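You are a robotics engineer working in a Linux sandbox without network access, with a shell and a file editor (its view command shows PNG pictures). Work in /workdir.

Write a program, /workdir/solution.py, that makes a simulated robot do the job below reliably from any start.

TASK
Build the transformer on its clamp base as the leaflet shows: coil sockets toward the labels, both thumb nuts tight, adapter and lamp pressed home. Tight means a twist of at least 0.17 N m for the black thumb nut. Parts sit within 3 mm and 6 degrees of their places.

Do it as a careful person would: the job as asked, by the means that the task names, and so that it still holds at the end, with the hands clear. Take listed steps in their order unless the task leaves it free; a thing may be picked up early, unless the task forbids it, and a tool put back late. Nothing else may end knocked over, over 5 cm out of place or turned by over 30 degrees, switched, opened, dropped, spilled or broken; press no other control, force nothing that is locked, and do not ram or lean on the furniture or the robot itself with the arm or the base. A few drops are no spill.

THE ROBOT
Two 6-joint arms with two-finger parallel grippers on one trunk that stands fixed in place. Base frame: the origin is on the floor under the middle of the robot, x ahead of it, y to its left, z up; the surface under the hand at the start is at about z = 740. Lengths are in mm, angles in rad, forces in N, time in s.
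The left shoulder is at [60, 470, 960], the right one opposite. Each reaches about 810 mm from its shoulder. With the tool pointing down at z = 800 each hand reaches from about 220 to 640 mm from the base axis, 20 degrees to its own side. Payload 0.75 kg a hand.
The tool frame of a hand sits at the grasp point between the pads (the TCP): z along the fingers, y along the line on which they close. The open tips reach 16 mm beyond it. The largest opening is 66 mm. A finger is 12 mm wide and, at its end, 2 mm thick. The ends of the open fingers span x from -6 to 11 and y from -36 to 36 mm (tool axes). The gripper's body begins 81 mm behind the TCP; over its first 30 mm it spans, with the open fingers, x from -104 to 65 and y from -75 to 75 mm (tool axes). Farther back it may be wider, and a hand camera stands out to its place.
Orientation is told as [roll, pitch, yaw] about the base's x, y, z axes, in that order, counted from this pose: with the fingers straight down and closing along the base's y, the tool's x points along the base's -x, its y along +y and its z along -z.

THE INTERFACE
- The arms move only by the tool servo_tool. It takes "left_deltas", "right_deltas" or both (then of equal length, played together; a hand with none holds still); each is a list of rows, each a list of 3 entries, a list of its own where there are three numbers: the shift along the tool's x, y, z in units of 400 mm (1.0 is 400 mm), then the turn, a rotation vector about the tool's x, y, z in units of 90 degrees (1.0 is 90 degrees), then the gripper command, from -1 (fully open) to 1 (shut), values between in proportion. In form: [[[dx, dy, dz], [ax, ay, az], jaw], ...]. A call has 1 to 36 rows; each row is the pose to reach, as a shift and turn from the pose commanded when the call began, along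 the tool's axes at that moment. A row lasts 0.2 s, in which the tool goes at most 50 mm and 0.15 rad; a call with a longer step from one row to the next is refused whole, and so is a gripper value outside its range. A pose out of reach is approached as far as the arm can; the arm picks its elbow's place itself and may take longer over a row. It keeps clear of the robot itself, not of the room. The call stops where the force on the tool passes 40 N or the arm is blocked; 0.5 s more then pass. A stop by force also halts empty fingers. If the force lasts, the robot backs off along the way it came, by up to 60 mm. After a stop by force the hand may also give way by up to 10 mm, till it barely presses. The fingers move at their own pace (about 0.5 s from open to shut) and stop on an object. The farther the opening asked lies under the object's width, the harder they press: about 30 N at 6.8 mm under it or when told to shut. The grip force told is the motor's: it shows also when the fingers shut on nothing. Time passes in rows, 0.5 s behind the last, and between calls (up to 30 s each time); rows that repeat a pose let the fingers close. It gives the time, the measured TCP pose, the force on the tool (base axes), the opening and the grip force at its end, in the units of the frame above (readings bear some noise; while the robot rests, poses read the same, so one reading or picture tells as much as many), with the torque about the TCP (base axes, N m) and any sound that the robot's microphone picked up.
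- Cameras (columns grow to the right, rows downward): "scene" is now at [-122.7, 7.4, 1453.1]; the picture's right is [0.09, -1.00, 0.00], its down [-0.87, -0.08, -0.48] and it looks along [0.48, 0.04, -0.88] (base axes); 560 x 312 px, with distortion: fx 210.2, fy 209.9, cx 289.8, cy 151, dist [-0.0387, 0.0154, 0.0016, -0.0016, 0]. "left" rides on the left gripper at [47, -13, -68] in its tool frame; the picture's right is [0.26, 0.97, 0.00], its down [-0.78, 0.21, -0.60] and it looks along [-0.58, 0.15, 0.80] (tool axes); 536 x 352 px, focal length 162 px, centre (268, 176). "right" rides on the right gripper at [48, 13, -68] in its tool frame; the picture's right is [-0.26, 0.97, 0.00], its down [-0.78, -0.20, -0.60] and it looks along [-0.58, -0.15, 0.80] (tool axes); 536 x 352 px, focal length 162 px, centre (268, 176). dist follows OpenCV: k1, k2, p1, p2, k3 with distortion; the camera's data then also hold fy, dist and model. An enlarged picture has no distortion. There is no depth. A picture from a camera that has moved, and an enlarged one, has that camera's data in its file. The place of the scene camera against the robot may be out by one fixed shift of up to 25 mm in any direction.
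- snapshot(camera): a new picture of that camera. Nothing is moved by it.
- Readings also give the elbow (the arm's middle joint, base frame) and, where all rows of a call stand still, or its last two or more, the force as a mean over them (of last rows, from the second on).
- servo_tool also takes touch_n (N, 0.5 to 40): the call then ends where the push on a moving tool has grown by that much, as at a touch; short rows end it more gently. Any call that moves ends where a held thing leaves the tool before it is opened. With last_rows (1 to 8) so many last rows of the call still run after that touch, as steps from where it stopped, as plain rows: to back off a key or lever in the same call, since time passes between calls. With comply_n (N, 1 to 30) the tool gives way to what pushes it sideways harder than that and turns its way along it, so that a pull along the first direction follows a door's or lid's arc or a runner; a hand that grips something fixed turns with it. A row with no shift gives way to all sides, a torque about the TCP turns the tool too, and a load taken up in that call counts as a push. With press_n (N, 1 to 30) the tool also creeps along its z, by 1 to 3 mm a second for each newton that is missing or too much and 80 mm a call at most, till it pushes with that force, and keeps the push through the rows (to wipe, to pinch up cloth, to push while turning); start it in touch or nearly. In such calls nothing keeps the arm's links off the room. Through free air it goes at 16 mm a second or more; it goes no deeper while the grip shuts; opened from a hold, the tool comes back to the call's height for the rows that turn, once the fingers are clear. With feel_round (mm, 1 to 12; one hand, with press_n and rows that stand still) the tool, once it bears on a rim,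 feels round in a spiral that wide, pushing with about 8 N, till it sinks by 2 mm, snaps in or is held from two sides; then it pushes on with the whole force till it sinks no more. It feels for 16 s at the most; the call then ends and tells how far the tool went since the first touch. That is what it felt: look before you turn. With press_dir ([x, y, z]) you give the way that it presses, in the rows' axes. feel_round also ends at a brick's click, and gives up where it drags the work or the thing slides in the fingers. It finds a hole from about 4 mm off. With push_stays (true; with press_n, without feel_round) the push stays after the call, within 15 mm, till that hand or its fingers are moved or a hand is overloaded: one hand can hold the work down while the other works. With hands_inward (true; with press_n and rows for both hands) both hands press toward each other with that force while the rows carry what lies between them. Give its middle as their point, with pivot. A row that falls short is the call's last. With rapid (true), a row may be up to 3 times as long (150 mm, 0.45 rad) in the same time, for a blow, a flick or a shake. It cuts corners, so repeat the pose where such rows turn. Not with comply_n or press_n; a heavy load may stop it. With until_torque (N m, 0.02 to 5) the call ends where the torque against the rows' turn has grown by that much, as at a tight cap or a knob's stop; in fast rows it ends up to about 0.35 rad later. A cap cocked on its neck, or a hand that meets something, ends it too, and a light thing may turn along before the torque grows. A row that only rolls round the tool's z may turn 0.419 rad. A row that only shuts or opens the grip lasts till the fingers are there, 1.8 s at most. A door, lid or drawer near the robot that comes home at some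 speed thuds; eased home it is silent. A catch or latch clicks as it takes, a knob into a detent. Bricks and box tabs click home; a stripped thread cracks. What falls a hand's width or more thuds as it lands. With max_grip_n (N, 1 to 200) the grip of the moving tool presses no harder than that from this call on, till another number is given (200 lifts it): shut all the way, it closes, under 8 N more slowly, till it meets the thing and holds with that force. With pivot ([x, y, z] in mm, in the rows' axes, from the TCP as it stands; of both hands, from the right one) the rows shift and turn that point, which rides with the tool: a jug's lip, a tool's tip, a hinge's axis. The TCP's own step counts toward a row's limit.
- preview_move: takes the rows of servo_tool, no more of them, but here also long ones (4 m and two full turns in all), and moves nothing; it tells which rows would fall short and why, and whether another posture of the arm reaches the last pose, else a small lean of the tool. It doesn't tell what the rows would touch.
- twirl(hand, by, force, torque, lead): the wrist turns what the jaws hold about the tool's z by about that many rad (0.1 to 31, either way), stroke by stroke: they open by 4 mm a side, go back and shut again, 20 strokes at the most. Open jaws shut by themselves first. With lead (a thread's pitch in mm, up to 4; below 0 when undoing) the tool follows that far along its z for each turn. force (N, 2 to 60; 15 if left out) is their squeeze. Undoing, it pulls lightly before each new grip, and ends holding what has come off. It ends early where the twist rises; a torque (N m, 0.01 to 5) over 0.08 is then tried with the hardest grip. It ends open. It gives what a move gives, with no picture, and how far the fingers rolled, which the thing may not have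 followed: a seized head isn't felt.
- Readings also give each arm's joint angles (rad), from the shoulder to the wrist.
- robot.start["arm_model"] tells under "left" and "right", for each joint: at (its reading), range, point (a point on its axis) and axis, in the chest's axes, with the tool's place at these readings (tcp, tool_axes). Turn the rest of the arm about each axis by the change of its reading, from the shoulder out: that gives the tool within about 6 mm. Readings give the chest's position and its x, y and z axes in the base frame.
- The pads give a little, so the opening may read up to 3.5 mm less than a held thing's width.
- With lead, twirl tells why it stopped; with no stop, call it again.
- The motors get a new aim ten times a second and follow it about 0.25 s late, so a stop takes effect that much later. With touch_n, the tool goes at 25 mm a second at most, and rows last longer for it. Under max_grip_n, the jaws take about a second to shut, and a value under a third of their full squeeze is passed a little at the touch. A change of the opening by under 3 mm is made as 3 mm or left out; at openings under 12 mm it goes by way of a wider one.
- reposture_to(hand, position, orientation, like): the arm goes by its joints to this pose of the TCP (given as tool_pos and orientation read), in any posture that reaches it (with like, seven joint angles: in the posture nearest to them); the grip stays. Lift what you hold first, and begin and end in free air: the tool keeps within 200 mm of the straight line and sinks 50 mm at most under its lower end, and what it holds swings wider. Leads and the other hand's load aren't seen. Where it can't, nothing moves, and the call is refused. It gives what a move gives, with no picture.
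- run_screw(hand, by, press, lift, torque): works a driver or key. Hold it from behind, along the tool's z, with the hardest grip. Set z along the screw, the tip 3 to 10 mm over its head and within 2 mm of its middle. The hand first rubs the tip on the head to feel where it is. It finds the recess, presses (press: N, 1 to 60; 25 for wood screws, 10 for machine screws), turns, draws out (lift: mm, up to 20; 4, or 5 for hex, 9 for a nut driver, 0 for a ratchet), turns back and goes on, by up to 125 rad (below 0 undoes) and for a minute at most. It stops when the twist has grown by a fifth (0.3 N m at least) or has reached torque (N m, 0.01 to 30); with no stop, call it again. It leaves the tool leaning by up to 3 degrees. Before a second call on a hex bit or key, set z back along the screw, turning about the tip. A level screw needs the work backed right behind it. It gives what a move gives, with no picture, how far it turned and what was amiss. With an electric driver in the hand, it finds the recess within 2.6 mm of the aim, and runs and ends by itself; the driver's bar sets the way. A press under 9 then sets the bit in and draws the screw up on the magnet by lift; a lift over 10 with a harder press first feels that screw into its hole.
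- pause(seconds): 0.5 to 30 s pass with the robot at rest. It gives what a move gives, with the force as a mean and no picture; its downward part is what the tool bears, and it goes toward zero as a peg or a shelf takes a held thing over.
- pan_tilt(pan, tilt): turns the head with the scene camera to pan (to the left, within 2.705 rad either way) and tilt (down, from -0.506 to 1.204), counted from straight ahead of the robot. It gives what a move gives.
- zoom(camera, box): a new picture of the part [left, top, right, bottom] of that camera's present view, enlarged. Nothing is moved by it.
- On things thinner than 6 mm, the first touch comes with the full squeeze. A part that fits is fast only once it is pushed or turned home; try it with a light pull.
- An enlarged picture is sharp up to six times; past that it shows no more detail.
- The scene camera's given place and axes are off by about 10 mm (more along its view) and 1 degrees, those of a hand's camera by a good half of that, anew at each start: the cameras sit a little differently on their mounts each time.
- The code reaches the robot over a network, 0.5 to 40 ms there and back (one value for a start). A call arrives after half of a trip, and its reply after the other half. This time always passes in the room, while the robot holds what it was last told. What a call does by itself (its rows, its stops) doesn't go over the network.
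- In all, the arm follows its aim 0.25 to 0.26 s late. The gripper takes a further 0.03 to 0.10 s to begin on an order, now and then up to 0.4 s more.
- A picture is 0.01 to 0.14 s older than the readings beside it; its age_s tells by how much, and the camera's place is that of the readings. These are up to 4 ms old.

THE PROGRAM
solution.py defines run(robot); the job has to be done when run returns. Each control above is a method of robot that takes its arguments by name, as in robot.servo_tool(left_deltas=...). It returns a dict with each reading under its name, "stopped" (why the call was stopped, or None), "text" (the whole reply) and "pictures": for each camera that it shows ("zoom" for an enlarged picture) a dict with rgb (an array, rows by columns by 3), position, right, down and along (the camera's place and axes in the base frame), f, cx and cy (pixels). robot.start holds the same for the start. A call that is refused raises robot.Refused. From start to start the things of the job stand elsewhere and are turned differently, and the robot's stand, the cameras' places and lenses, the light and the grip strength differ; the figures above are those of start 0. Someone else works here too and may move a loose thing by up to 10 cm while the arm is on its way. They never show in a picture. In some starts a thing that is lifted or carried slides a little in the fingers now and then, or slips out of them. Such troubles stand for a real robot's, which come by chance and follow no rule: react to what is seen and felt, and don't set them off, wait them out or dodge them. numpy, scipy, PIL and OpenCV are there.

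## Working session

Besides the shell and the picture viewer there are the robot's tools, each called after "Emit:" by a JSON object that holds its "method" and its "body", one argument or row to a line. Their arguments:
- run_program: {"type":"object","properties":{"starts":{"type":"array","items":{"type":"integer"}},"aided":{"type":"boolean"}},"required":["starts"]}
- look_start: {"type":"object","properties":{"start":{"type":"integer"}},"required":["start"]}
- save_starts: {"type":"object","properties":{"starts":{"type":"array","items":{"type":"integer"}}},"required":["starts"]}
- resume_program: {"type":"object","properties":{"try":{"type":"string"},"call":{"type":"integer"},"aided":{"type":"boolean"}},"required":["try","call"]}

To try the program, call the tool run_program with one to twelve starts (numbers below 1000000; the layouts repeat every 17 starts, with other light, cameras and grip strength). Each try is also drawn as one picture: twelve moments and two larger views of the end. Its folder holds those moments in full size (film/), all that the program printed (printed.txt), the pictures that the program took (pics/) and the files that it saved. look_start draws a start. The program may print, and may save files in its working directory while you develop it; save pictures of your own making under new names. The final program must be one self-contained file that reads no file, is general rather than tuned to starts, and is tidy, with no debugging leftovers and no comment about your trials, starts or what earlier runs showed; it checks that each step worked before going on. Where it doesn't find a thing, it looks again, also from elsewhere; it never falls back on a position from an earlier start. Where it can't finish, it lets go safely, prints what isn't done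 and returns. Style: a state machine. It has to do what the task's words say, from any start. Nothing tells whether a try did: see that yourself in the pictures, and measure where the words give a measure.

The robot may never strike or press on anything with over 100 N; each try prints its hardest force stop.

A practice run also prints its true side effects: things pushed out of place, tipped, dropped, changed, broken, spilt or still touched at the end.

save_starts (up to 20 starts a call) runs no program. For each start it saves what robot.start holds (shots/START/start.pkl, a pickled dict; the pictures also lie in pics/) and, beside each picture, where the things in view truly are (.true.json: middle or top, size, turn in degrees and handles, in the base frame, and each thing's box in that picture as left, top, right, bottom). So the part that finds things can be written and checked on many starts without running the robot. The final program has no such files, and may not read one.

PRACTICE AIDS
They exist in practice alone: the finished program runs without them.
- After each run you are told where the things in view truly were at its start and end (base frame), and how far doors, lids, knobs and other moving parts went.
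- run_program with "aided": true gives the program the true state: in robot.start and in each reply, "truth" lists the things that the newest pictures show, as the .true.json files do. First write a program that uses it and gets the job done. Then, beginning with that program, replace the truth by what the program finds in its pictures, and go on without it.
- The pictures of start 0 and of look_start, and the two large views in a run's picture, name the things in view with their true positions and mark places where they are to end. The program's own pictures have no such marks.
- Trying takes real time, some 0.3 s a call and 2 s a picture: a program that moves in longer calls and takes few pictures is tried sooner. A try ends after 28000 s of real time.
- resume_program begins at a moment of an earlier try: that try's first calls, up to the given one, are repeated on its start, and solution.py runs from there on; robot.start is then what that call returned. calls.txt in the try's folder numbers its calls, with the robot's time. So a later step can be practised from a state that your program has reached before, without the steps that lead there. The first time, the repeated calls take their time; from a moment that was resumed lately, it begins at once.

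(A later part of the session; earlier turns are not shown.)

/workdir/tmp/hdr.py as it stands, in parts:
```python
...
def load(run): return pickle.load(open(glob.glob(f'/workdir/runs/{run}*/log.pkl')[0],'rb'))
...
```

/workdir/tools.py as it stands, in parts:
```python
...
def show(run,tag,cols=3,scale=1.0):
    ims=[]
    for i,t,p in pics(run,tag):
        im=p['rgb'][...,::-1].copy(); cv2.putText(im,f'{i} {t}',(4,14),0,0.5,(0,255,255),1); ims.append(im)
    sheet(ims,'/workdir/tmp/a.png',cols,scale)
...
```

```bash
cd /workdir && cat src/a_geom.py src/c_vision.py
```

```text
import itertools

import cv2
import numpy as np
from scipy.spatial import ConvexHull
from scipy.spatial.transform import Rotation

DEG = np.pi / 180
UP = np.array([0.0, 0.0, 1.0])


# ---------------------------------------------------------------------------
# Poses: 4 x 4 matrices in mm. A small change of a pose is a 6-vector
# (shift, rotation vector) along the pose's own axes.
# ---------------------------------------------------------------------------

def pose(position=(0, 0, 0), rotation=None):
    T = np.eye(4)
    T[:3, 3] = position
    if rotation is not None:
        T[:3, :3] = rotation
    return T


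def turn(vector):
    return cv2.Rodrigues(np.asarray(vector, float))[0]


def turn_of(R):
    return Rotation.from_matrix(R[:3, :3]).as_rotvec()


def rot_x(a):
    return turn((a, 0, 0))


def rot_y(a):
    return turn((0, a, 0))


def rot_z(a):
    return turn((0, 0, a))


def inv(T):
    return pose(-T[:3, :3].T @ T[:3, 3], T[:3, :3].T)


def apply(T, points):
    return np.asarray(points, float) @ T[:3, :3].T + T[:3, 3]


def nudge(T, change):
    return T @ pose(change[:3], turn(change[3:]))


def change_between(A, B):
    D = inv(A) @ B
    return np.r_[D[:3, 3], turn_of(D)]


def shifted(T, shift):
    return pose(T[:3, 3] + shift, T[:3, :3])


def adjoint(T):
    """Carries a small change from the frame T into the frame in which T is given."""
    R, p = T[:3, :3], T[:3, 3]
    A = np.zeros((6, 6))
    A[:3, :3] = A[3:, 3:] = R
    A[:3, 3:] = np.cross(p, R.T).T
    return A


def spread(shift, angle, axes=np.eye(3)):
    """Covariance of a pose from deviations (mm, degrees) along the rows of axes."""
    A = np.kron(np.eye(2), axes[:3, :3])
    return A.T @ np.diag(np.r_[np.ones(3) * shift, np.ones(3) * angle * DEG] ** 2) @ A


def unit(v):
    return v / np.maximum(np.linalg.norm(v, axis=-1, keepdims=True), 1e-9)


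def norm(v):
    return float(np.linalg.norm(v))


def ramp(x, zero, one):
    return np.clip((x - zero) / (one - zero), 0, 1)


# ---------------------------------------------------------------------------
# Shapes: unions of convex solids, with sample points along their edges
# ---------------------------------------------------------------------------

class Solid:
    def __init__(self, corners, paint=None, rounding=0.0, smooth=False):
        self.corners = np.array(corners, float)
        self.paint, self.rounding, self.smooth = paint, rounding, smooth
        planes = ConvexHull(self.corners).equations
        _, first = np.unique(np.round(planes, 4) + 0.0, axis=0, return_index=True)
        self.planes = planes[first]
        self.middle = (self.corners.min(0) + self.corners.max(0)) / 2
        self.radius = np.linalg.norm(self.corners - self.middle, axis=1).max()

    def gap(self, points):
        """Distance of points outside the solid's faces, negative inside."""
        return (points @ self.planes[:, :3].T + self.planes[:, 3]).max(-1)

    def edges(self):
        on = np.abs(self.corners @ self.planes[:, :3].T + self.planes[:, 3]) < 1e-4
        for i, j in zip(*np.nonzero(np.triu(on.T.astype(int) @ on, 1) >= 2)):
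            ends = self.corners[on[:, i] & on[:, j]]
            yield ends[0], ends[-1], self.planes[i, :3], self.planes[j, :3]

    def hides(self, eye, points, margin):
        """Which points lie behind the solid, grown by margin, as seen from eye."""
        at_eye = self.planes[:, :3] @ eye + self.planes[:, 3] - margin
        rate = (points - eye) @ self.planes[:, :3].T
        t = -at_eye / np.where(np.abs(rate) < 1e-9, 1e-9, rate)
        enter = np.where(rate < 0, t, 0).max(1)
        leave = np.where(rate >= 0, t, 1).min(1)
        return np.maximum(enter, 0) < np.minimum(leave, 1)


def box(x, y, z, paint=None, rounding=0.0):
    return Solid(list(itertools.product(x, y, z)), paint, rounding)


def circle(x, y, z, radius, n=24):
    a = np.arange(n) * 2 * np.pi / n
    return np.c_[x + radius * np.cos(a), y + radius * np.sin(a), np.full(n, float(z))]


def lathe(x, y, profile, paint, n=20):
    return Solid(np.vstack([circle(x, y, z, r, n) for z, r in profile]), paint, smooth=True)


def frame(outer, inner, z, paint):
    """Four boxes around a rectangular hole; outer and inner are half sizes."""
    (X, Y), (x, y) = outer, inner
    return [box((-X, X), (y, Y), z, paint), box((-X, X), (-Y, -y), z, paint),
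            box((x, X), (-y, y), z, paint), box((-X, -x), (-y, y), z, paint)]


def rectangle(x, y, z):
    return np.array([(x[0], y[0], z), (x[1], y[0], z), (x[1], y[1], z), (x[0], y[1], z)], float)


def along(a, b, step):
    n = max(1, int(norm(b - a) / step + 0.37))
    return a + np.outer((np.arange(n) + 0.5) / n, b - a)


class Shape:
    """Solids and marks. A mark is (outline, normal, paint inside, paint outside)."""

    def __init__(self, solids, marks=(), step=1.5):
        self.solids, self.marks = solids, marks
        self.corners = np.vstack([s.corners for s in solids])
        self.middle = (self.corners.min(0) + self.corners.max(0)) / 2
        self.radius = np.linalg.norm(self.corners - self.middle, axis=1).max()
        rows = [row for solid in solids if solid.paint for row in self._solid_edges(solid, step)]
        for outline, normal, inside, outside in marks:
            normal = np.array(normal, float)
            for a, b in zip(outline, np.roll(outline, -1, 0)):
                out = np.cross(unit(b - a), normal)
                out *= np.sign(out @ (a - outline.mean(0)))
                rows += [(p, unit(b - a), normal, normal, out, 0, False, inside, outside)
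                         for p in along(a, b, step)]
        if rows:
            (self.point, self.tangent, self.face1, self.face2, self.out, self.rounding,
             self.smooth, self.inside, self.outside) = map(np.array, zip(*rows))

    def _solid_edges(self, solid, step):
        others = [s for s in self.solids if s is not solid]
        for a, b, n1, n2 in solid.edges():
            points, out = along(a, b, step), unit(n1 + n2)
            free = np.ones(len(points), bool)
            for side in (unit(n1 - n2), unit(n2 - n1), out):
                for other in others:
                    free &= other.gap(points + 0.2 * side + 0.05 * out) > 0
            smooth = solid.smooth and n1 @ n2 > 0.6
            for p in points[free]:
                yield p, unit(b - a), n1, n2, out, solid.rounding, smooth, solid.paint, ""

    def gap(self, points):
        return np.min([s.gap(points) for s in self.solids], axis=0)

    def hides(self, eye, points, margin):
        rays, hidden = unit(points - eye), np.zeros(len(points), bool)
        for solid in self.solids:
            to = solid.middle - eye
            near = (to @ to - (rays @ to) ** 2 < (solid.radius + abs(margin) + 1) ** 2) & ~hidden
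            if near.any():
                hidden[near] = solid.hides(eye, points[near], margin)
        return hidden


# ---------------------------------------------------------------------------
# Pictures, and fitting a shape's edges to one
# ---------------------------------------------------------------------------

WOOD_RGB = np.array([160.0, 120.0, 72.0])
PAINTS = {
    "red": lambda r, g, b: ramp(r / g, 1.7, 2.3) * ramp(r, 25, 45),
    "blue": lambda r, g, b: ramp(b / g, 1.3, 1.55) * ramp(b / r, 1.7, 2.2) * ramp(b, 25, 45),
    "navy": lambda r, g, b: ramp(b / r, 0.9, 1.2) * ramp(b / g, 0.9, 1.02) * ramp(g, 130, 100),
    "copper": lambda r, g, b: ramp(r / g, 1.3, 1.7) * ramp(g, 80, 55),
    "black": lambda r, g, b: ramp(g, 80, 55) * ramp(r / b, 1.9, 1.5) * ramp(g / r, 1.4, 1.2),
    "iron": lambda r, g, b: np.maximum(
        ramp(np.maximum(r, g), 68, 48) * ramp(r / g, 1.9, 1.5) * ramp(b / g, 1.4, 1.2),
        ramp(np.maximum(r, g) / b, 1.45, 1.25) * ramp(g / r, 1.2, 1.1) * ramp(b / r, 1.25, 1.1)
        * ramp(g, 150, 120)),
    "white": lambda r, g, b: ramp(r / b, 1.75, 1.45) * ramp(g / r, 1.2, 1.08) * ramp(r, 70, 110),
    "bulb": lambda r, g, b: ramp(r / b, 1.3, 1.5) * ramp(r / g, 1.27, 1.17) * ramp(g / r, 1.1, 1.0),
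    "wood": lambda r, g, b: (ramp(r / b, 1.5, 1.8) * ramp(r / g, 1.08, 1.2) * ramp(r / g, 1.9, 1.6)
                             * ramp(r, 45, 70)),
    "mat": lambda r, g, b: ramp(g / r, 1.1, 1.3) * ramp(g / b, 1.05, 1.2) * ramp(g, 35, 55),
    "steel": lambda r, g, b: np.full_like(r, 0.6),
}


class View:
    """One picture, with colours scaled so that the board looks like WOOD_RGB."""

    def __init__(self, picture, gain=1.0):
        self.f, self.centre = picture["f"], np.array([picture["cx"], picture["cy"]]) - 0.5
        self.rgb = cv2.GaussianBlur((picture["rgb"] * gain).astype(np.float32), (0, 0), 0.7)
        self.size = np.array(self.rgb.shape[1::-1])
        axes = np.array([picture["right"], picture["down"], picture["along"]]).T
        self.told = pose(picture["position"], Rotation.from_matrix(axes).as_matrix())
        self._paints = {}

    def paint(self, name):
        if name not in self._paints:
            self._paints[name] = PAINTS[name](*cv2.split(self.rgb + 4)).astype(np.float32)
        return self._paints[name]

    def project(self, points):
        return self.f * points[..., :2] / np.maximum(points[..., 2:], 1e-3) + self.centre

    def rays(self, pixels):
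        xy = (np.asarray(pixels, float) - self.centre) / self.f
        return np.concatenate([xy, np.ones_like(xy[..., :1])], -1)

    def holds(self, pixels, border=0):
        return ((pixels >= border) & (pixels <= self.size - 1 - border)).all(-1)


def sample(image, pixels):
    pixels = np.ascontiguousarray(pixels, np.float32)
    return cv2.remap(image, pixels, None, cv2.INTER_LINEAR, borderMode=cv2.BORDER_REPLICATE)


class Outline:
    """The visible edge points of a shape at the pose T in the camera's frame.

    blockers lists (shape, pose in the camera's frame, margin) of what may hide them."""

    def __init__(self, view, shape, T, blockers=(), spacing=3.0):
        eye = inv(T)[:3, 3]
        sight = unit(eye - shape.point)
        front1, front2 = (shape.face1 * sight).sum(1), (shape.face2 * sight).sum(1)
        rim = front1 * front2 < 0
        crease = (front1 > 0.08) & (front2 > 0.08) & ~shape.smooth
        out = unit(np.cross(shape.tangent, sight))
        out *= np.where((out * shape.out).sum(1) < 0, -1, 1)[:, None]
        bulge = np.where(rim[:, None], out, shape.out) - shape.face1 - shape.face2
        local = shape.point + shape.rounding[:, None] * bulge
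        seen = apply(T, local)
        pixel = view.project(seen)
        index = np.flatnonzero((rim | crease) & (seen[:, 2] > 10) & view.holds(pixel, 3)
                               & (np.abs((shape.tangent * sight).sum(1)) < 0.97))
        run = unit(view.project(apply(T, local[index] + 0.1 * shape.tangent[index])) - pixel[index])
        cell = np.c_[pixel[index] / spacing, 4 * shape.out[index]].round()
        keep = np.sort(np.unique(cell, axis=0, return_index=True)[1])
        keep = keep[~shape.hides(eye, shape.point[index[keep]] + 0.1 * shape.out[index[keep]], -0.05)]
        self.unblocked = len(keep)
        for other, place, margin in blockers:
            back = inv(place)
            keep = keep[~other.hides(back[:3, 3], apply(back, seen[index[keep]]), margin)]
        self.index = index = index[keep]
        self.local, self.seen, self.pixel, self.run = local[index], seen[index], pixel[index], run[keep]
        self.rim, self.inside, self.outside = rim[index], shape.inside[index], shape.outside[index]
        across = self.run[:, ::-1] * (1, -1)
        outward = view.project(apply(T, self.local + 0.1 * out[index])) - self.pixel
        self.across = across * np.where((across * outward).sum(1) < 0, -1, 1)[:, None]
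        self.sharp = self.rim | (self.outside != "")
        self.slope = self.slope_along(view, T, self.across)

    def __len__(self):
        return len(self.index)

    def slope_along(self, view, T, way):
        """How far each point moves along way in the picture for a change of the pose."""
        depth = self.seen[:, 2:]
        g = np.c_[way, -(way * self.seen[:, :2] / depth).sum(1)] * view.f / depth @ T[:3, :3]
        return np.c_[g, np.cross(self.local, g)]

    def evidence(self, view, reach):
        """For each point and each offset across its edge, how well the picture shows that edge."""
        offsets = np.arange(-reach - 3, reach + 4)
        line = self.pixel[:, None] + offsets[:, None] * self.across[:, None]
        tone = sum(sample(view.rgb, line + k * self.run[:, None]) for k in (-1.5, 0, 1.5)) / 3
        step = np.linalg.norm(tone[:, 4:-2] - tone[:, 2:-4], axis=2)
        contrast = step / np.sqrt(2 * (tone[:, 4:-2] + tone[:, 2:-4]).mean(2) + 32)
        colour = np.ones_like(step)
        for name in set(self.inside) - {"steel"}:
            mine = self.inside == name
            paint = sample(view.paint(name), line[mine])
            inner, outer = np.maximum(paint[:, :-6], paint[:, 1:-5]), paint[:, 6:]
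            apart = np.where(self.sharp[mine, None], 1 - 0.5 * outer, 0.2 + 0.8 * outer)
            colour[mine] = (0.1 + 0.9 * inner) * apart
        for name in set(self.outside) - {""}:
            mine = self.outside == name
            paint = sample(view.paint(name), line[mine])
            colour[mine] *= 0.3 + 0.7 * np.maximum(paint[:, 6:], paint[:, 5:-1])
        colour[self.inside == "steel"] *= 0.6
        return step, ramp(contrast, 0.25, 1.2) * colour * view.holds(line[:, 3:-3], 1)


class Fit:
    """Fits the pose T of a shape in the camera's frame, given its covariance beforehand."""

    PIXEL_ERROR = 1.6

    def __init__(self, view, shape, T, covariance, blockers=(), search=True):
        self.view, self.shape, self.blockers = view, shape, blockers
        self.expected, self.T = T, T
        self.covariance, self.firmness = covariance, np.linalg.inv(covariance)
        self.count, self.support, self.visible = 0, 0.0, 0.0
        self.information, self.pull = np.zeros((6, 6)), np.zeros(6)
        if search:
            self._search()
        for reach, widths in ((9, (4, 3, 2)), (6, (2, 1.5, 1.1)), (4, (1.1, 0.9, 0.8))):
            if not self._refine(reach, widths):
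                break

    def _search(self):
        """Coarse to fine random search for the pose that puts the edges on likely pixels."""
        random, scatter = np.random.default_rng(0), self.covariance * 1.5
        for _ in range(4):
            edge = Outline(self.view, self.shape, self.T, self.blockers, spacing=7)
            if len(edge) < 8:
                return
            doubt = np.sqrt(np.percentile(np.einsum("ij,jk,ik->i", edge.slope, scatter, edge.slope), 75))
            if doubt < 1.5:
                return
            reach = int(min(3 * doubt + 4, 120))
            score = (edge.evidence(self.view, reach)[1] * np.where(edge.sharp, 1, 0.4)[:, None]).astype(np.float32)
            blur = max(1.0, doubt / 4)
            score = cv2.dilate(score, np.ones((1, 2 * int(blur / 1.5) + 1), np.uint8))
            score = cv2.GaussianBlur(score, (0, 1), blur, borderType=cv2.BORDER_REPLICATE)
            offset, mean = change_between(self.expected, self.T), np.zeros(6)
            rows = np.arange(len(edge))
            for count in (2500, 600, 600):
                tries = mean + random.standard_normal((count, 6)) @ np.linalg.cholesky(scatter).T
                tries[0] = mean
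                at = np.clip(tries @ edge.slope.T + reach + 0.5, 0, 2 * reach).astype(int)
                cost = np.einsum("ij,jk,ik->i", tries + offset, self.firmness, tries + offset)
                mean = tries[np.argmax(score[rows, at].mean(1) - 0.003 * cost)]
                scatter = scatter * 0.3
            scatter = scatter * 0.16 / 0.3 ** 3
            self.T = nudge(self.T, mean)

    def _refine(self, reach, widths):
        edge = Outline(self.view, self.shape, self.T, self.blockers)
        if len(edge) < 8:
            self.count, self.support = 0, 0.0
            return False
        step, score = edge.evidence(self.view, reach + 1)
        before, at, after = step[:, :-2], step[:, 1:-1], step[:, 2:]
        strength = (at >= before) * (at > after) * score[:, 1:-1]
        bend = np.minimum(before - 2 * at + after, -1e-6)
        place = np.arange(-reach, reach + 1) + np.clip(0.5 * (before - after) / bend, -0.5, 0.5)
        trust = np.where(edge.sharp, 1, 0.35) / self.PIXEL_ERROR ** 2
        offset, move = change_between(self.expected, self.T), np.zeros(6)
        for width in np.repeat(widths, 2):
            likely = strength * np.exp(-0.5 * ((place - (edge.slope @ move)[:, None]) / width) ** 2)
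            total = likely.sum(1)
            found = (likely * place).sum(1) / (total + 1e-9)
            weight = total / (total + 0.15)
            weighted = edge.slope.T * weight * trust / max(1, width)
            self.information = weighted @ edge.slope
            move = np.linalg.solve(self.information + self.firmness, weighted @ found - self.firmness @ offset)
        self.T = nudge(self.T, move)
        self.pull = (self.information + self.firmness) @ change_between(self.expected, self.T)
        self.edge, self.weight, self.miss = edge, weight, found - edge.slope @ move
        self.count = float(weight.sum())
        self.support = float(np.average(weight, weights=trust))
        self.visible = len(edge) / edge.unblocked
        return True
```

```bash
cd /workdir && cat exp/base.py exp/kin.py exp/e3.py tmp/shapes0.py tmp/hdr.py tools.py
```

```text
import numpy as np, cv2, pickle, time, os
from scipy.spatial.transform import Rotation as Rot
R0=np.diag([-1.,1,-1])
def T_(R=np.eye(3),p=(0,0,0)):
    T=np.eye(4);T[:3,:3]=R;T[:3,3]=p;return T
def rv(v): return Rot.from_rotvec(v).as_matrix()
def Rx(a): return rv([a,0,0])
def Ry(a): return rv([0,a,0])
def Rz(a): return rv([0,0,a])
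def read(r,h): return T_(Rot.from_euler('xyz',r[h+'_orientation']).as_matrix()@R0,r[h+'_tool_pos'])
class Log:
    def __init__(s,robot): s.r=robot; s.start=robot.start; s.Refused=robot.Refused; s.log=[('start',{},robot.start,0)]; s.tag=None
    def __getattr__(s,n):
        def f(**k):
            t=time.time(); r=getattr(s.r,n)(**k); s.log.append((n,dict(k,tag=s.tag),r,time.time()-t)); return r
        return f
    def save(s): pickle.dump(s.log,open('log.pkl','wb'))
class Arm:
    def __init__(s,rb,h): s.rb=rb;s.h=h;s.cmd=read(rb.start,h);s.jaw=-1;s.last=rb.start
    def go(s,T,jaw=None,step=35,rot=0.12,hold=0,**k):
        if jaw is not None: s.jaw=jaw
        D=np.linalg.inv(s.cmd)@T; v=Rot.from_matrix(D[:3,:3]).as_rotvec(); p=D[:3,3]
        n=int(max(1,np.ceil(np.linalg.norm(p)/step),np.ceil(np.linalg.norm(v)/rot)))
        if n+hold>36:
            s.go(s.cmd@T_(rv(v/2),p/2),None,step,rot,**k); return s.go(T,None,step,rot,hold,**k)
        rows=[[list(p*min(1,(i+1)/n)/400),list(v*min(1,(i+1)/n)/(np.pi/2)),s.jaw] for i in range(n+hold)]
        s.last=s.rb.servo_tool(**{s.h+'_deltas':rows},**k); s.cmd=T.copy(); return s.last
def down(p,yaw=0,pitch=0,roll=0): return T_(Rz(yaw)@Ry(-pitch)@Rx(roll)@R0,p)
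def proj(p,X):
    d=np.array(X)-p['position']; z=d@p['along']
    return p['cx']+p['f']*(d@p['right'])/z, p['cy']+p['f']*(d@p['down'])/z
def zoom_at(rb,cam,pic,X,k):
    u,v=proj(pic,X); H,W=pic['rgb'].shape[:2]; w=W/k/2;h=H/k/2
    u=np.clip(u,w,W-w);v=np.clip(v,h,H-h)
    return rb.zoom(camera=cam,box=[u-w,v-h,u+w,v+h])
def mount(st,h):
    p=st['pictures'][h]; C=T_(np.array([p['right'],p['down'],p['along']]).T,p['position']); return np.linalg.inv(read(st,h))@C
def look(rb,a,X,k):
    C=read(a.last,a.h)@mount(rb.start,a.h); p=dict(rb.start['pictures'][a.h],position=C[:3,3],right=C[:3,0],down=C[:3,1],along=C[:3,2])
    return zoom_at(rb,a.h,p,X,k)
SIGN={'left':-1.,'right':1.}
CT=np.array([[0,0,1.],[0,1,0],[-1,0,0]])
def frames(h,q):
    R=Rz(q[0]); p0=np.array([60,-470*SIGN[h],960.]); P=[p0,p0]; A=[np.array([0,0,1.]),R[:,1]]
    R=R@Ry(q[1]); p=p0+R@[60,0,300]; P.append(p); A.append(R[:,1])
    R=R@Ry(q[2]-np.pi/2); p=p+R@[300,0,0]; P+= [p,p,p]; A.append(R[:,0])
    R=R@Rx(q[3]); A.append(R[:,1]); R=R@Ry(q[4]); A.append(R[:,0]); R=R@Rx(q[5])
    return T_(R@CT,p+200*R[:,0]),np.array(P),np.array(A)
def fk(h,q): return frames(h,q)[0]
def jac(h,q):
    T,P,A=frames(h,q); return np.vstack([np.cross(A,T[:3,3]-P).T,A.T])
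def getq(r,h):
    a=r[h+'_joint angles'];s=SIGN[h]; return np.array([s*a[0],a[1],a[3],s*a[4],a[5],s*a[6]])
def ikn(h,T,q):
    q=q.copy()
    for i in range(20):
        F=fk(h,q); e=np.r_[T[:3,3]-F[:3,3],Rot.from_matrix(T[:3,:3]@F[:3,:3].T).as_rotvec()]
        q+=np.linalg.solve(jac(h,q),e)
    return q
L1=np.hypot(60,300);A0=np.arctan2(60,300)
def ik(h,T,flip=False):
    w=T[:3,3]-200*T[:3,2]-[60,-470*SIGN[h],960]; q1=np.arctan2(w[1],w[0]); r=np.hypot(w[0],w[1])
    c=(r*r+w[2]**2-L1**2-9e4)/(600*L1)
    if abs(c)>0.93: return None
    g=np.arccos(c); a=np.arctan2(r,w[2])-np.arctan2(300*np.sin(g),L1+300*c); q2=a-A0;q3=g+A0
    M=(Rz(q1)@Ry(q2+q3-np.pi/2)).T@T[:3,:3]@CT.T
    s=-1 if flip else 1
    q=np.array([q1,q2,q3,np.arctan2(s*M[1,0],-s*M[2,0]),s*np.arccos(M[0,0]),np.arctan2(s*M[0,1],s*M[0,2])])
    return q if (q>[-3,-1.7,.1,-2.9,-1.7,-2.9]).all() and (q<[3,1.15,3,2.9,2.1,2.9]).all() else None
def repost(a,T,q):
    s=SIGN[a.h]
    a.last=a.rb.reposture_to(hand=a.h,position=list(T[:3,3]),orientation=list(Rot.from_matrix(T[:3,:3]@R0).as_euler('xyz')),like=[s*q[0],q[1],0,q[2],s*q[3],q[4],s*q[5]]); a.cmd=T.copy()
def run(robot):
    rb=Log(robot); L=Arm(rb,'left'); R=Arm(rb,'right')
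    th={t['name']:t for t in robot.start['truth']}; B=np.array(th['clamp base']['centre'])-[0,0,30]
    park={'right':down([280,-350,1030]),'left':down([280,350,1030])}
    R.go(park['right']); L.go(park['left'])
    rb.pan_tilt(pan=np.arctan2(B[1],B[0]+170),tilt=0.88)
    p=rb.snapshot(camera='scene')['pictures']['scene']
    rb.tag='scene'
    zoom_at(rb,'scene',p,B,2.2)
    for X in ([0,0,10],[0,200,-20],[0,-200,-20],[150,200,-20],[150,-200,-20],[150,0,-20]): zoom_at(rb,'scene',p,B+X,4.5)
    rng=np.random.default_rng(int(B[0]+B[1]))
    for a in (L,R):
        rb.tag='fing'
        for j in (1,0,-1):
            a.go(down([B[0]-130,B[1]-SIGN[a.h]*160,900]),j,hold=4); look(rb,a,a.cmd[:3,3],1.5)
        rb.tag='cal'; n=0; M=mount(rb.start,a.h); q=getq(a.last,a.h)
        while n<16:
            lean=rng.uniform(0,1.0); az=rng.uniform(-1.4,1.4)+SIGN[a.h]*0.6
            Rr=rv(lean*np.array([np.sin(az),-np.cos(az),0]))@Rz(rng.uniform(-2.5,2.5))@R0
            P=B+[rng.uniform(-130,20),rng.uniform(-130,130),rng.uniform(125,170)]
            T=T_(Rr,P); C=T@M; d=C[:3,:3].T@(B-C[:3,3])
            if d[2]<0 or abs(d[0]/d[2])>0.6 or not -0.75<d[1]/d[2]<-0.25: continue
            if min((T@[x,y,-81,1])[2] for x in(-104,65) for y in(-75,75))<905: continue
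            q2=ik(a.h,T)
            if q2 is None or q2[4]<0.35 or np.abs(q2-q).max()>2.2: continue
            path=[fk(a.h,q+(q2-q)*t) for t in np.linspace(0,1,20)]
            if min(t[2,3] for t in path[2:])<903: continue
            try: repost(a,T,q2)
            except rb.Refused as e: print(e); continue
            q=q2; n+=1; rb.pause(seconds=0.5); a.last=rb.log[-1][2]; look(rb,a,B,1.4)
            if n%4==0:
                rb.tag='cal2'
                for dz in (15,-15):
                    T2=a.cmd.copy(); T2[:3,3]+=[0,dz,dz]; a.go(T2,hold=2); look(rb,a,B,1.4)
                rb.tag='cal'
        repost(a,park[a.h],ik(a.h,park[a.h]))
    if B[1]==70:
        rb.tag='grip'; X=np.array([350,40,1030]); los=X-p['position']; los/=np.linalg.norm(los)
        z=np.cross(los,[0,0,1]); z/=np.linalg.norm(z); y=np.cross(z,los)
        for k in (0,1,2):
            Rr=np.array([los,y,z]).T@Rz(k*np.pi/2); T=T_(Rr,X+z*90)
            q=ik('left',T); q=q if q is not None else ik('left',T,True)
            try: repost(L,T,q)
            except Exception as e: print(k,e); continue
            zoom_at(rb,'scene',p,X,4); zoom_at(rb,'scene',p,X+z*50,6)
    rb.save()
DIM=dict(
 base=dict(ph=12,px=80,py=0,pr=6,ps=100,sr=3,ox=58,oy=23,oz=30,ix=46,iy=11,cy=0,lx=97,l0=-49,l1=-31,bx0=-93,bx1=-4,rx0=4,rx1=93,b0=-46,b1=-34),
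 coil=dict(h=11,ft=3,w=21,bx=21,by=-48,bz=0,b0=-23,sx=9.5,sy=-36,r1=2.4,r2=3.6),
 adapter=dict(h=11,pl=15,pr=2,px=9.5,nr=4.8,nh=14,cr=6,ch=3),
 lamp=dict(h=11,pl=15,pr=2,px=9.5,cr=4.7,ch=6,br=6,bz=23),
 nut=dict(r=12.3,hr=3.2),
 bar=dict(hx=80,hr=4,w=11),
 core=dict(i=25,b=-15))
def mk(name,**ch):
    d=type('D',(),dict(DIM.get(name,{}),**ch))
    if name=='base':
        S=[box((-100,100),(-52,52),(0,d.ph),'navy',1.0)]
        fr=frame((d.ox,d.oy),(d.ix,d.iy),(d.ph,d.oz),'navy')
        S+=[Solid(s.corners+[0,d.cy,0],'navy') for s in fr]
        for s in (-1,1): S+=[lathe(s*d.px,d.py,[(d.ph,d.pr),(d.ps,d.pr)],'steel'),lathe(s*d.px,d.py,[(d.ps,d.sr),(127,d.sr),(128,d.sr-1)],'steel')]
        M=[(rectangle((-d.lx,d.lx),(d.l0,d.l1),d.ph),UP,'white','navy'),(rectangle((d.bx0,d.bx1),(d.b0,d.b1),d.ph),UP,'blue','white'),(rectangle((d.rx0,d.rx1),(d.b0,d.b1),d.ph),UP,'red','white')]
        return Shape(S,M,2.0)
    if name=='coil':
        S=frame((23,23),(d.h,d.h),(22-d.ft,22),'blue')+frame((23,23),(d.h,d.h),(-22,-22+d.ft),'blue')+frame((d.w,d.w),(d.h,d.h),(-22+d.ft,22-d.ft),'copper')+[box((-d.bx,d.bx),(d.by,d.b0),(-22,d.bz),'blue',0.7)]
        M=[m for s in(-1,1) for m in [(circle(s*d.sx,d.sy,d.bz,d.r1,16),UP,'black','white'),(circle(s*d.sx,d.sy,d.bz,d.r2,16),UP,'white','blue')]]
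        return Shape(S,M)
    if name in('adapter','lamp'):
        S=[box((-17,17),(-8.5,8.5),(-d.h,d.h),'black' if name=='adapter' else 'white',1.2)]
        S+=[lathe(s*d.px,0,[(-d.h-d.pl,0.8),(-d.h-d.pl+1.5,d.pr),(-d.h,d.pr)],'steel',12) for s in(-1,1)]
        S+=[lathe(0,0,[(d.h,d.cr),(d.h+d.ch,d.cr)],'steel')]
        if name=='adapter': S+=[lathe(0,0,[(d.h+d.ch,d.nr),(d.h+d.nh,d.nr)],'steel')]
        else: S+=[lathe(0,0,[(d.bz+d.br*np.sin(a),d.br*np.cos(a)) for a in np.linspace(-1.2,1.2,6)],'bulb',12)]
        return Shape(S,(),1.0)
    if name=='nut':
        return Shape([lathe(0,0,[(-7.5,d.r),(7.5,d.r)],'black',24)],[(circle(0,0,s*7.5,d.hr,16),s*UP,'steel','black') for s in(-1,1)],1.0)
    if name=='bar':
        return Shape([box((-92,92),(-d.w,d.w),(-5,5),'white',0.5)],[(circle(s*d.hx,0,5,d.hr,16),UP,'steel','white') for s in(-1,1)])
    if name=='core':
        return Shape([box((-45,45),(-10,10),(-35,d.b),'iron'),box((-45,-d.i),(-10,10),(d.b,35),'iron'),box((d.i,45),(-10,10),(d.b,35),'iron')])
    if name=='yoke': return Shape([box((-45,45),(-10,10),(-10,10),'iron',0.5)])
    if name=='board': return Shape([box((-310,310),(-135,135),(-9,0),'wood',0.5)],(),4)
DIM['base'].update(px=82,l0=-49,l1=-27,b0=-46.5,b1=-29.5,lx=95,bx0=-92,bx1=-4,rx0=4,rx1=92,ps=104)
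def finger(s,w):
    return Solid([(x,s*(y+w/2),z) for z,xs,ys in((16,(-3,8),(0,2)),(-48,(-26,31),(5,26)),(-78,(-20,23),(5,26))) for x in xs for y in ys])
def hand(w): return Shape([finger(1,w),finger(-1,w)])
DIM['base'].update(ph=12,px=82,py=0,pr=6,ps=103,sr=2.9,ox=58.7,oy=24.4,oz=30.6,ix=45.6,iy=10.6,cy=0,lx=95.3,l0=-49.2,l1=-26.7,bx0=-92,bx1=-4.3,rx0=4.3,rx1=92,b0=-46.8,b1=-29.2)
DIM['bar'].update(hx=82)
DIM['coil'].update(h=10.75,ft=3.2,w=21.4,bx=23,by=-48,bz=0.5,b0=-23.2,sx=9.5,sy=-36.5,r1=2.35,r2=3.7)
DIM['bar'].update(hr=3.75); DIM['nut'].update(hr=3.35)
import sys,time,pickle,glob; sys.path.insert(0,'/workdir')
for f in ('src/a_geom.py','src/c_vision.py','tmp/shapes0.py'): exec(open('/workdir/'+f).read())
from tools import *
np.set_printoptions(precision=2,suppress=True,linewidth=200)
R0=np.diag([-1.,1,-1])
def read(r,h): return pose(r[h+'_tool_pos'],Rotation.from_euler('xyz',r[h+'_orientation']).as_matrix()@R0)
def load(run): return pickle.load(open(glob.glob(f'/workdir/runs/{run}*/log.pkl')[0],'rb'))
def reading(log,i):
    while 'left_tool_pos' not in log[i][2]: i-=1
    return log[i][2]
def gain_of(p):
    im=p['rgb'].reshape(-1,3).astype(float)+1; R,G,B=im.T
    w=(R>1.18*G)&(G>1.35*B)&(R<1.6*G)&(G>60)
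    return WOOD_RGB/np.median(im[w],0) if w.sum()>3000 else np.ones(3)
def bundle(name,items,keys,iters=5,prior=2.0):
    # items: dict(v,T,C,bl)
    for it in range(iters):
        sh=mk(name); per=[mk(name,**{k:DIM[name][k]+1e-3}) for k in keys]
        H=np.eye(len(keys))/prior**2; g=np.zeros(len(keys)); sup=[]
        for m in items:
            f=Fit(m['v'],sh,m['T'],m['C'],m['bl'],search=it==0); m['f']=f; m['T']=f.T; sup.append(f.support)
            if f.support<0.3: continue
            e=f.edge
            Jd=np.array([((p.point[e.index]-sh.point[e.index])/1e-3*e.slope[:,:3]).sum(1) if len(p.point)==len(sh.point) else np.zeros(len(e)) for p in per]).T
            J=np.c_[e.slope,Jd]; w=f.weight*np.where(e.sharp,1,.35)/1.6**2
            A=(J.T*w)@J; b=(J.T*w)@f.miss; A[:6,:6]+=f.firmness
            K=np.linalg.solve(A[:6,:6],A[:6,6:]); H+=A[6:,6:]-A[6:,:6]@K; g+=b[6:]-K.T@b[:6]
        d=np.linalg.solve(H,g)
        for k,x in zip(keys,d): DIM[name][k]+=1.3*x
    sd=np.sqrt(np.diag(np.linalg.inv(H)))
    print(name,'support',np.mean(sup).round(2),np.min(sup).round(2),' '.join(f'{k}={DIM[name][k]:.2f}({s:.2f})' for k,s in zip(keys,sd)))
def item(log,i,cam,Tw,sd=(12,2.5)):
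    p=list(log[i][2]['pictures'].values())[0]; v=View(p,gain_of(p)); T=inv(v.told)@Tw; A=adjoint(inv(T)); r=reading(log,i)
    bl=[] if cam=='scene' else [(hand(r[cam+'_gripper_width']),inv(v.told)@read(r,cam),4)]
    return dict(v=v,T=T,C=A@spread(*sd)@A.T,bl=bl,i=i,cam=cam,r=r,Tw=Tw)
import cv2,numpy as np,sys
def sheet(files,out,cols=2,scale=1.0,label=True):
    ims=[]
    for f in files:
        im=cv2.imread(f) if isinstance(f,str) else f
        if scale!=1: im=cv2.resize(im,None,fx=scale,fy=scale,interpolation=cv2.INTER_CUBIC if scale>1 else cv2.INTER_AREA)
        if label and isinstance(f,str): cv2.putText(im,f.split('/')[-1][:-4],(4,14),0,0.45,(0,255,255),1)
        ims.append(im)
    h=max(i.shape[0] for i in ims); w=max(i.shape[1] for i in ims)
    rows=(len(ims)+cols-1)//cols
    S=np.zeros((rows*h,cols*w,3),np.uint8)
    for k,i in enumerate(ims):
        S[k//cols*h:k//cols*h+i.shape[0],k%cols*w:k%cols*w+i.shape[1]]=i
    cv2.imwrite(out,S)
if __name__=='__main__':
    sheet(sys.argv[4:],sys.argv[1],int(sys.argv[2]),float(sys.argv[3]))
import pickle,glob
def pics(run,tag=None):
    log=pickle.load(open(glob.glob(f'/workdir/runs/{run}*/log.pkl')[0],'rb'))
    return [(i,k.get('tag'),p) for i,(n,k,r,t) in enumerate(log) if i for p in r.get('pictures',{}).values() if tag is None or k.get('tag') in tag]
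def show(run,tag,cols=3,scale=1.0):
    ims=[]
    for i,t,p in pics(run,tag):
        im=p['rgb'][...,::-1].copy(); cv2.putText(im,f'{i} {t}',(4,14),0,0.5,(0,255,255),1); ims.append(im)
    sheet(ims,'/workdir/tmp/a.png',cols,scale)
def draw(view,fits,scale=1.5,label=''):
    im=cv2.resize(np.clip(view.rgb,0,255).astype(np.uint8)[...,::-1],None,fx=scale,fy=scale,interpolation=cv2.INTER_CUBIC).copy()
    for f in fits:
        if not hasattr(f,'edge'): continue
        P=view.project(f.edge.local@f.T[:3,:3].T+f.T[:3,3])
        for p,w in zip(P,f.weight):
            x,y=((p+.5)*scale-.5).round().astype(int)
            cv2.rectangle(im,(x,y),(x+1,y+1),(0,255,0) if w>.5 else (255,0,255),-1)
    cv2.putText(im,label,(4,14),0,0.5,(0,255,255),1)
    return im
```

View /workdir/start0/pics/000_scene.png

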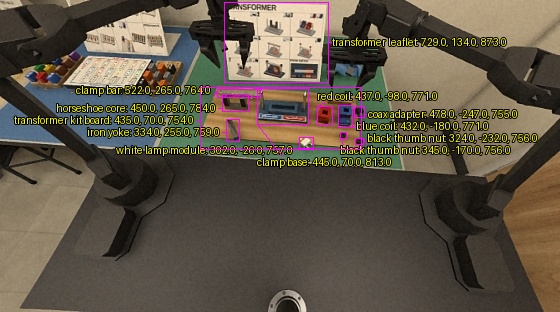

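```bash
cd /workdir && python - <<'E'
import json,glob
for s in range(17):
    t=json.load(open(glob.glob(f'shots/{s}/**/*scene*.true.json',recursive=True)[0] if glob.glob(f'shots/{s}/**/*scene*.true.json',recursive=True) else glob.glob(f'shots/{s}/*.json')[0]))
    if s==0: print(json.dumps(t)[:1500])
    break
E
ls shots/0 shots/0/* | head -20; rm -f tmp/a.png; python -c "
from tools import *
show('007_start7',['scene'],3,1.0)"
```

```text
{"time_s": 0.0, "things": [{"name": "horseshoe core", "centre": [450.0, 265.0, 784.0], "size": [90.0, 20.0, 70.0], "yaw": -90.0, "tilt": 0, "foot_top_z": [749.0, 819.0], "box": [222, 94, 248, 111]}, {"name": "iron yoke", "centre": [334.0, 255.0, 759.0], "size": [90.0, 20.0, 20.0], "yaw": 29.0, "tilt": 0, "foot_top_z": [749.0, 769.0], "box": [226, 119, 239, 141]}, {"name": "clamp bar", "centre": [522.0, 265.0, 764.0], "size": [184.0, 22.0, 10.0], "yaw": -90.0, "tilt": 0, "foot_top_z": [759.0, 769.0], "box": [217, 89, 260, 97]}, {"name": "blue coil", "centre": [432.0, -180.0, 771.0], "size": [46.0, 71.0, 44.0], "yaw": -90.0, "tilt": 0, "foot_top_z": [749.0, 793.0], "box": [338, 105, 352, 127]}, {"name": "red coil", "centre": [437.0, -98.0, 771.0], "size": [46.0, 71.0, 44.0], "yaw": 81.0, "tilt": 0, "foot_top_z": [749.0, 793.0], "box": [317, 106, 332, 124]}, {"name": "black thumb nut", "centre": [324.0, -232.0, 756.0], "size": [25.0, 25.0, 15.0], "yaw": 83.0, "tilt": 0, "foot_top_z": [749.0, 764.0], "box": [355, 138, 363, 144]}, {"name": "black thumb nut", "centre": [345.0, -170.0, 756.0], "size": [25.0, 25.0, 15.0], "yaw": 90.0, "tilt": 0, "foot_top_z": [749.0, 764.0], "box": [340, 132, 346, 138]}, {"name": "coax adapter", "centre": [478.0, -247.0, 755.0], "size": [34.0, 17.0, 51.0], "yaw": -67.0, "tilt": 98, "foot_top_z": [738.0, 773.0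], "box": [354, 106, 364, 117]}, {"name": "white lamp module", "centre": [302.0, -26.0, 757.0], "size": [34.0, 17.0, 55.0], "yaw": 141.0, "tilt"
shots/0/start.pkl

shots/0:
pics
start.pkl

shots/0/pics:
000_left.json
000_left.png
000_left.true.json
000_right.json
000_right.png
000_right.true.json
000_scene.json
000_scene.png
000_scene.true.json
```

View /workdir/tmp/a.png

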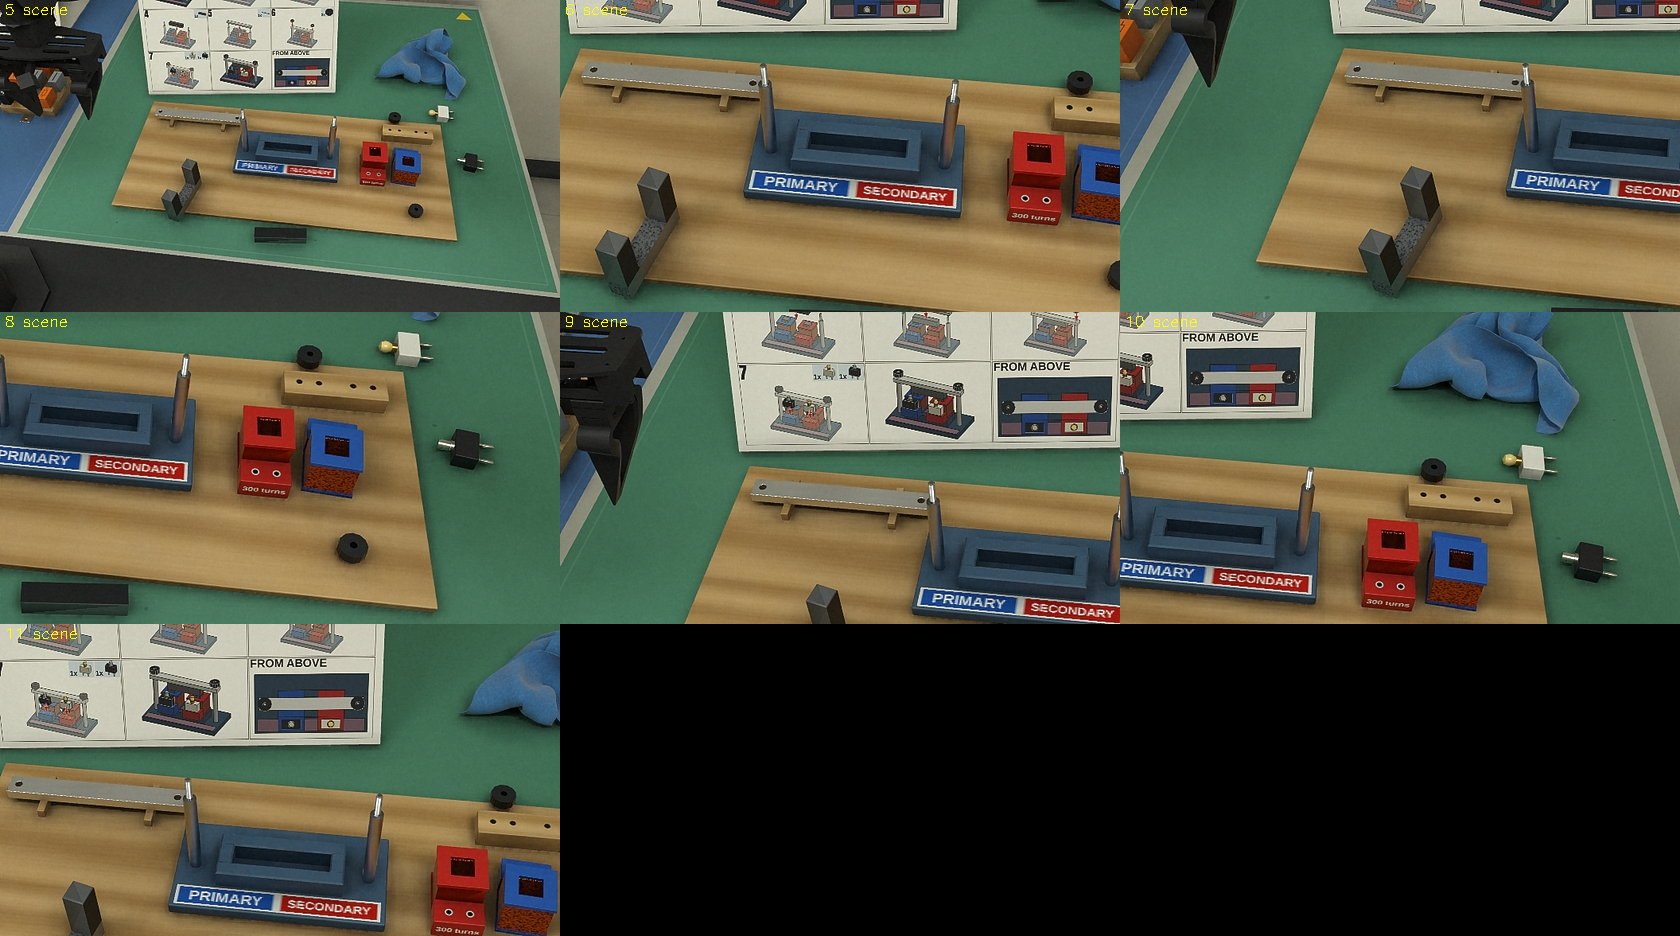

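```bash
cd /workdir && python - <<'E'
import json,glob
for s in range(17):
    t=json.load(open(f'shots/{s}/pics/000_scene.true.json'))['things']
    B=[x for x in t if x['name']=='clamp base'][0]['centre']
    sn={'horseshoe core':'core','iron yoke':'yoke','blue coil':'blue','red coil':'red','black thumb nut':'nut','coax adapter':'ad','white lamp module':'lamp'}
    print(s,'B',int(B[0]),int(B[1]),'|',' | '.join(f"{sn[x['name']]} {int(x['centre'][0])},{int(x['centre'][1])},{int(x['centre'][2])} y{int(x['yaw'])} t{int(x['tilt'])}" for x in t if x['name'] in sn))
print(set(x['name'] for s in range(17) for x in json.load(open(f'shots/{s}/pics/000_scene.true.json'))['things']))
E
```

```text
0 B 445 70 | core 450,265,784 y-90 t0 | yoke 334,255,759 y29 t0 | blue 432,-180,771 y-90 t0 | red 437,-98,771 y81 t0 | nut 324,-232,756 y83 t0 | nut 345,-170,756 y90 t0 | ad 478,-247,755 y-67 t98 | lamp 302,-26,757 y141 t90
1 B 495 20 | core 308,-2,775 y85 t0 | yoke 640,185,750 y-91 t90 | blue 482,-230,771 y-90 t0 | red 355,-307,769 y-31 t9 | nut 488,-173,756 y-48 t0 | nut 395,-220,756 y90 t0 | ad 446,-328,748 y158 t90 | lamp 644,-246,748 y-44 t90
2 B 495 20 | core 500,215,784 y-90 t0 | yoke 323,224,750 y-76 t0 | blue 469,-227,771 y136 t0 | red 635,-190,768 y180 t16 | nut 353,-153,756 y128 t0 | nut 384,-262,756 y-161 t0 | ad 575,-241,779 y-90 t0 | lamp 647,-281,748 y-111 t90
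3 B 445 -30 | core 613,-40,750 y-87 t90 | yoke 408,176,759 y161 t0 | blue 432,-280,771 y-90 t0 | red 655,-188,762 y-157 t0 | nut 272,-159,747 y11 t0 | nut 345,-270,756 y90 t0 | ad 370,-336,757 y-126 t90 | lamp 559,-206,757 y77 t90
4 B 445 70 | core 617,148,750 y93 t90 | yoke 412,285,759 y-108 t0 | blue 432,-180,771 y-90 t0 | red 432,-95,771 y-90 t0 | nut 636,-120,747 y-30 t0 | nut 345,-170,756 y90 t0 | ad 461,-257,753 y-151 t76 | lamp 608,-199,748 y150 t90
5 B 395 120 | core 400,315,784 y-90 t0 | yoke 275,347,759 y105 t0 | blue 382,-130,771 y-90 t0 | red 382,-45,771 y-90 t0 | nut 504,-50,756 y75 t0 | nut 295,-120,756 y90 t0 | ad 398,-233,748 y82 t90 | lamp 450,-51,757 y-47 t90
6 B 445 70 | core 431,292,784 y91 t0 | yoke 326,249,759 y22 t0 | blue 432,-180,771 y-90 t0 | red 480,-94,771 y178 t0 | nut 298,-296,747 y159 t0 | nut 335,-213,756 y73 t0 | ad 509,-234,757 y88 t90 | lamp 593,-123,748 y-164 t90
7 B 445 70 | core 324,245,784 y-14 t0 | yoke 273,64,750 y95 t90 | blue 441,-156,771 y86 t0 | red 432,-95,771 y-90 t0 | nut 569,-143,756 y105 t0 | nut 345,-170,756 y90 t0 | ad 475,-288,748 y170 t90 | lamp 602,-246,748 y177 t90
8 B 445 70 | core 452,256,784 y8 t0 | yoke 301,202,759 y-106 t0 | blue 412,-173,771 y105 t0 | red 433,-95,771 y-90 t0 | nut 567,-92,756 y-164 t0 | nut 345,-170,756 y90 t0 | ad 461,-276,748 y-95 t90 | lamp 578,51,755 y2 t91
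9 B 445 70 | core 450,265,784 y-90 t0 | yoke 333,288,759 y-32 t0 | blue 432,-180,771 y-90 t0 | red 608,-130,767 y-79 t8 | nut 507,-92,756 y82 t0 | nut 345,-170,756 y90 t0 | ad 533,-255,751 y-178 t78 | lamp 301,-214,757 y-65 t90
10 B 495 120 | core 634,253,775 y89 t0 | yoke 490,316,759 y33 t0 | blue 476,-127,771 y2 t0 | red 482,-45,771 y-90 t0 | nut 365,-62,756 y45 t0 | nut 407,-110,756 y-18 t0 | ad 490,-188,757 y165 t90 | lamp 633,-94,754 y-20 t85
11 B 445 70 | core 566,278,784 y85 t0 | yoke 303,257,759 y114 t0 | blue 433,-180,771 y-90 t0 | red 592,-210,767 y-9 t11 | nut 301,-154,756 y17 t0 | nut 345,-170,756 y90 t0 | ad 503,-276,748 y-116 t90 | lamp 568,136,757 y-77 t90
12 B 445 70 | core 471,265,784 y-94 t0 | yoke 375,265,759 y-90 t0 | blue 433,-180,771 y-90 t0 | red 474,-95,771 y-91 t0 | nut 632,-120,747 y-166 t0 | nut 345,-170,756 y90 t0 | ad 382,-263,748 y-110 t90 | lamp 592,-173,748 y177 t90
13 B 445 70 | core 450,265,784 y-90 t0 | yoke 314,242,759 y110 t0 | blue 417,-158,771 y5 t0 | red 542,-271,767 y150 t7 | nut 626,-99,747 y-115 t0 | nut 345,-170,756 y90 t0 | ad 389,-257,750 y-173 t79 | lamp 489,-115,757 y109 t90
14 B 445 -30 | core 305,121,784 y-93 t0 | yoke 598,86,750 y-94 t90 | blue 432,-280,771 y-90 t0 | red 589,-309,768 y56 t9 | nut 304,-27,756 y-132 t0 | nut 345,-270,756 y90 t0 | ad 475,-353,754 y137 t78 | lamp 289,-279,754 y126 t76
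15 B 445 70 | core 620,308,750 y87 t90 | yoke 397,285,759 y-73 t0 | blue 411,-174,771 y-98 t0 | red 362,-92,771 y-82 t0 | nut 302,156,756 y57 t0 | nut 332,-260,747 y123 t0 | ad 431,-250,754 y-14 t112 | lamp 600,-170,748 y-3 t90
16 B 495 20 | core 524,212,784 y106 t0 | yoke 397,241,759 y-172 t0 | blue 448,-210,771 y-33 t0 | red 636,-240,769 y127 t9 | nut 313,-326,747 y-161 t0 | nut 382,-238,756 y-93 t0 | ad 552,-302,754 y40 t103 | lamp 616,-316,748 y75 t90
{'brown resistor module', 'clamp bar', 'horseshoe core', 'transformer kit board', 'red coil', 'blue coil', 'orange resistor module', 'transistor module', 'link module', 'white lamp module', 'coax adapter', 'transformer leaflet', 'clamp base', 'blue cloth', 'black thumb nut', 'iron yoke'}
```

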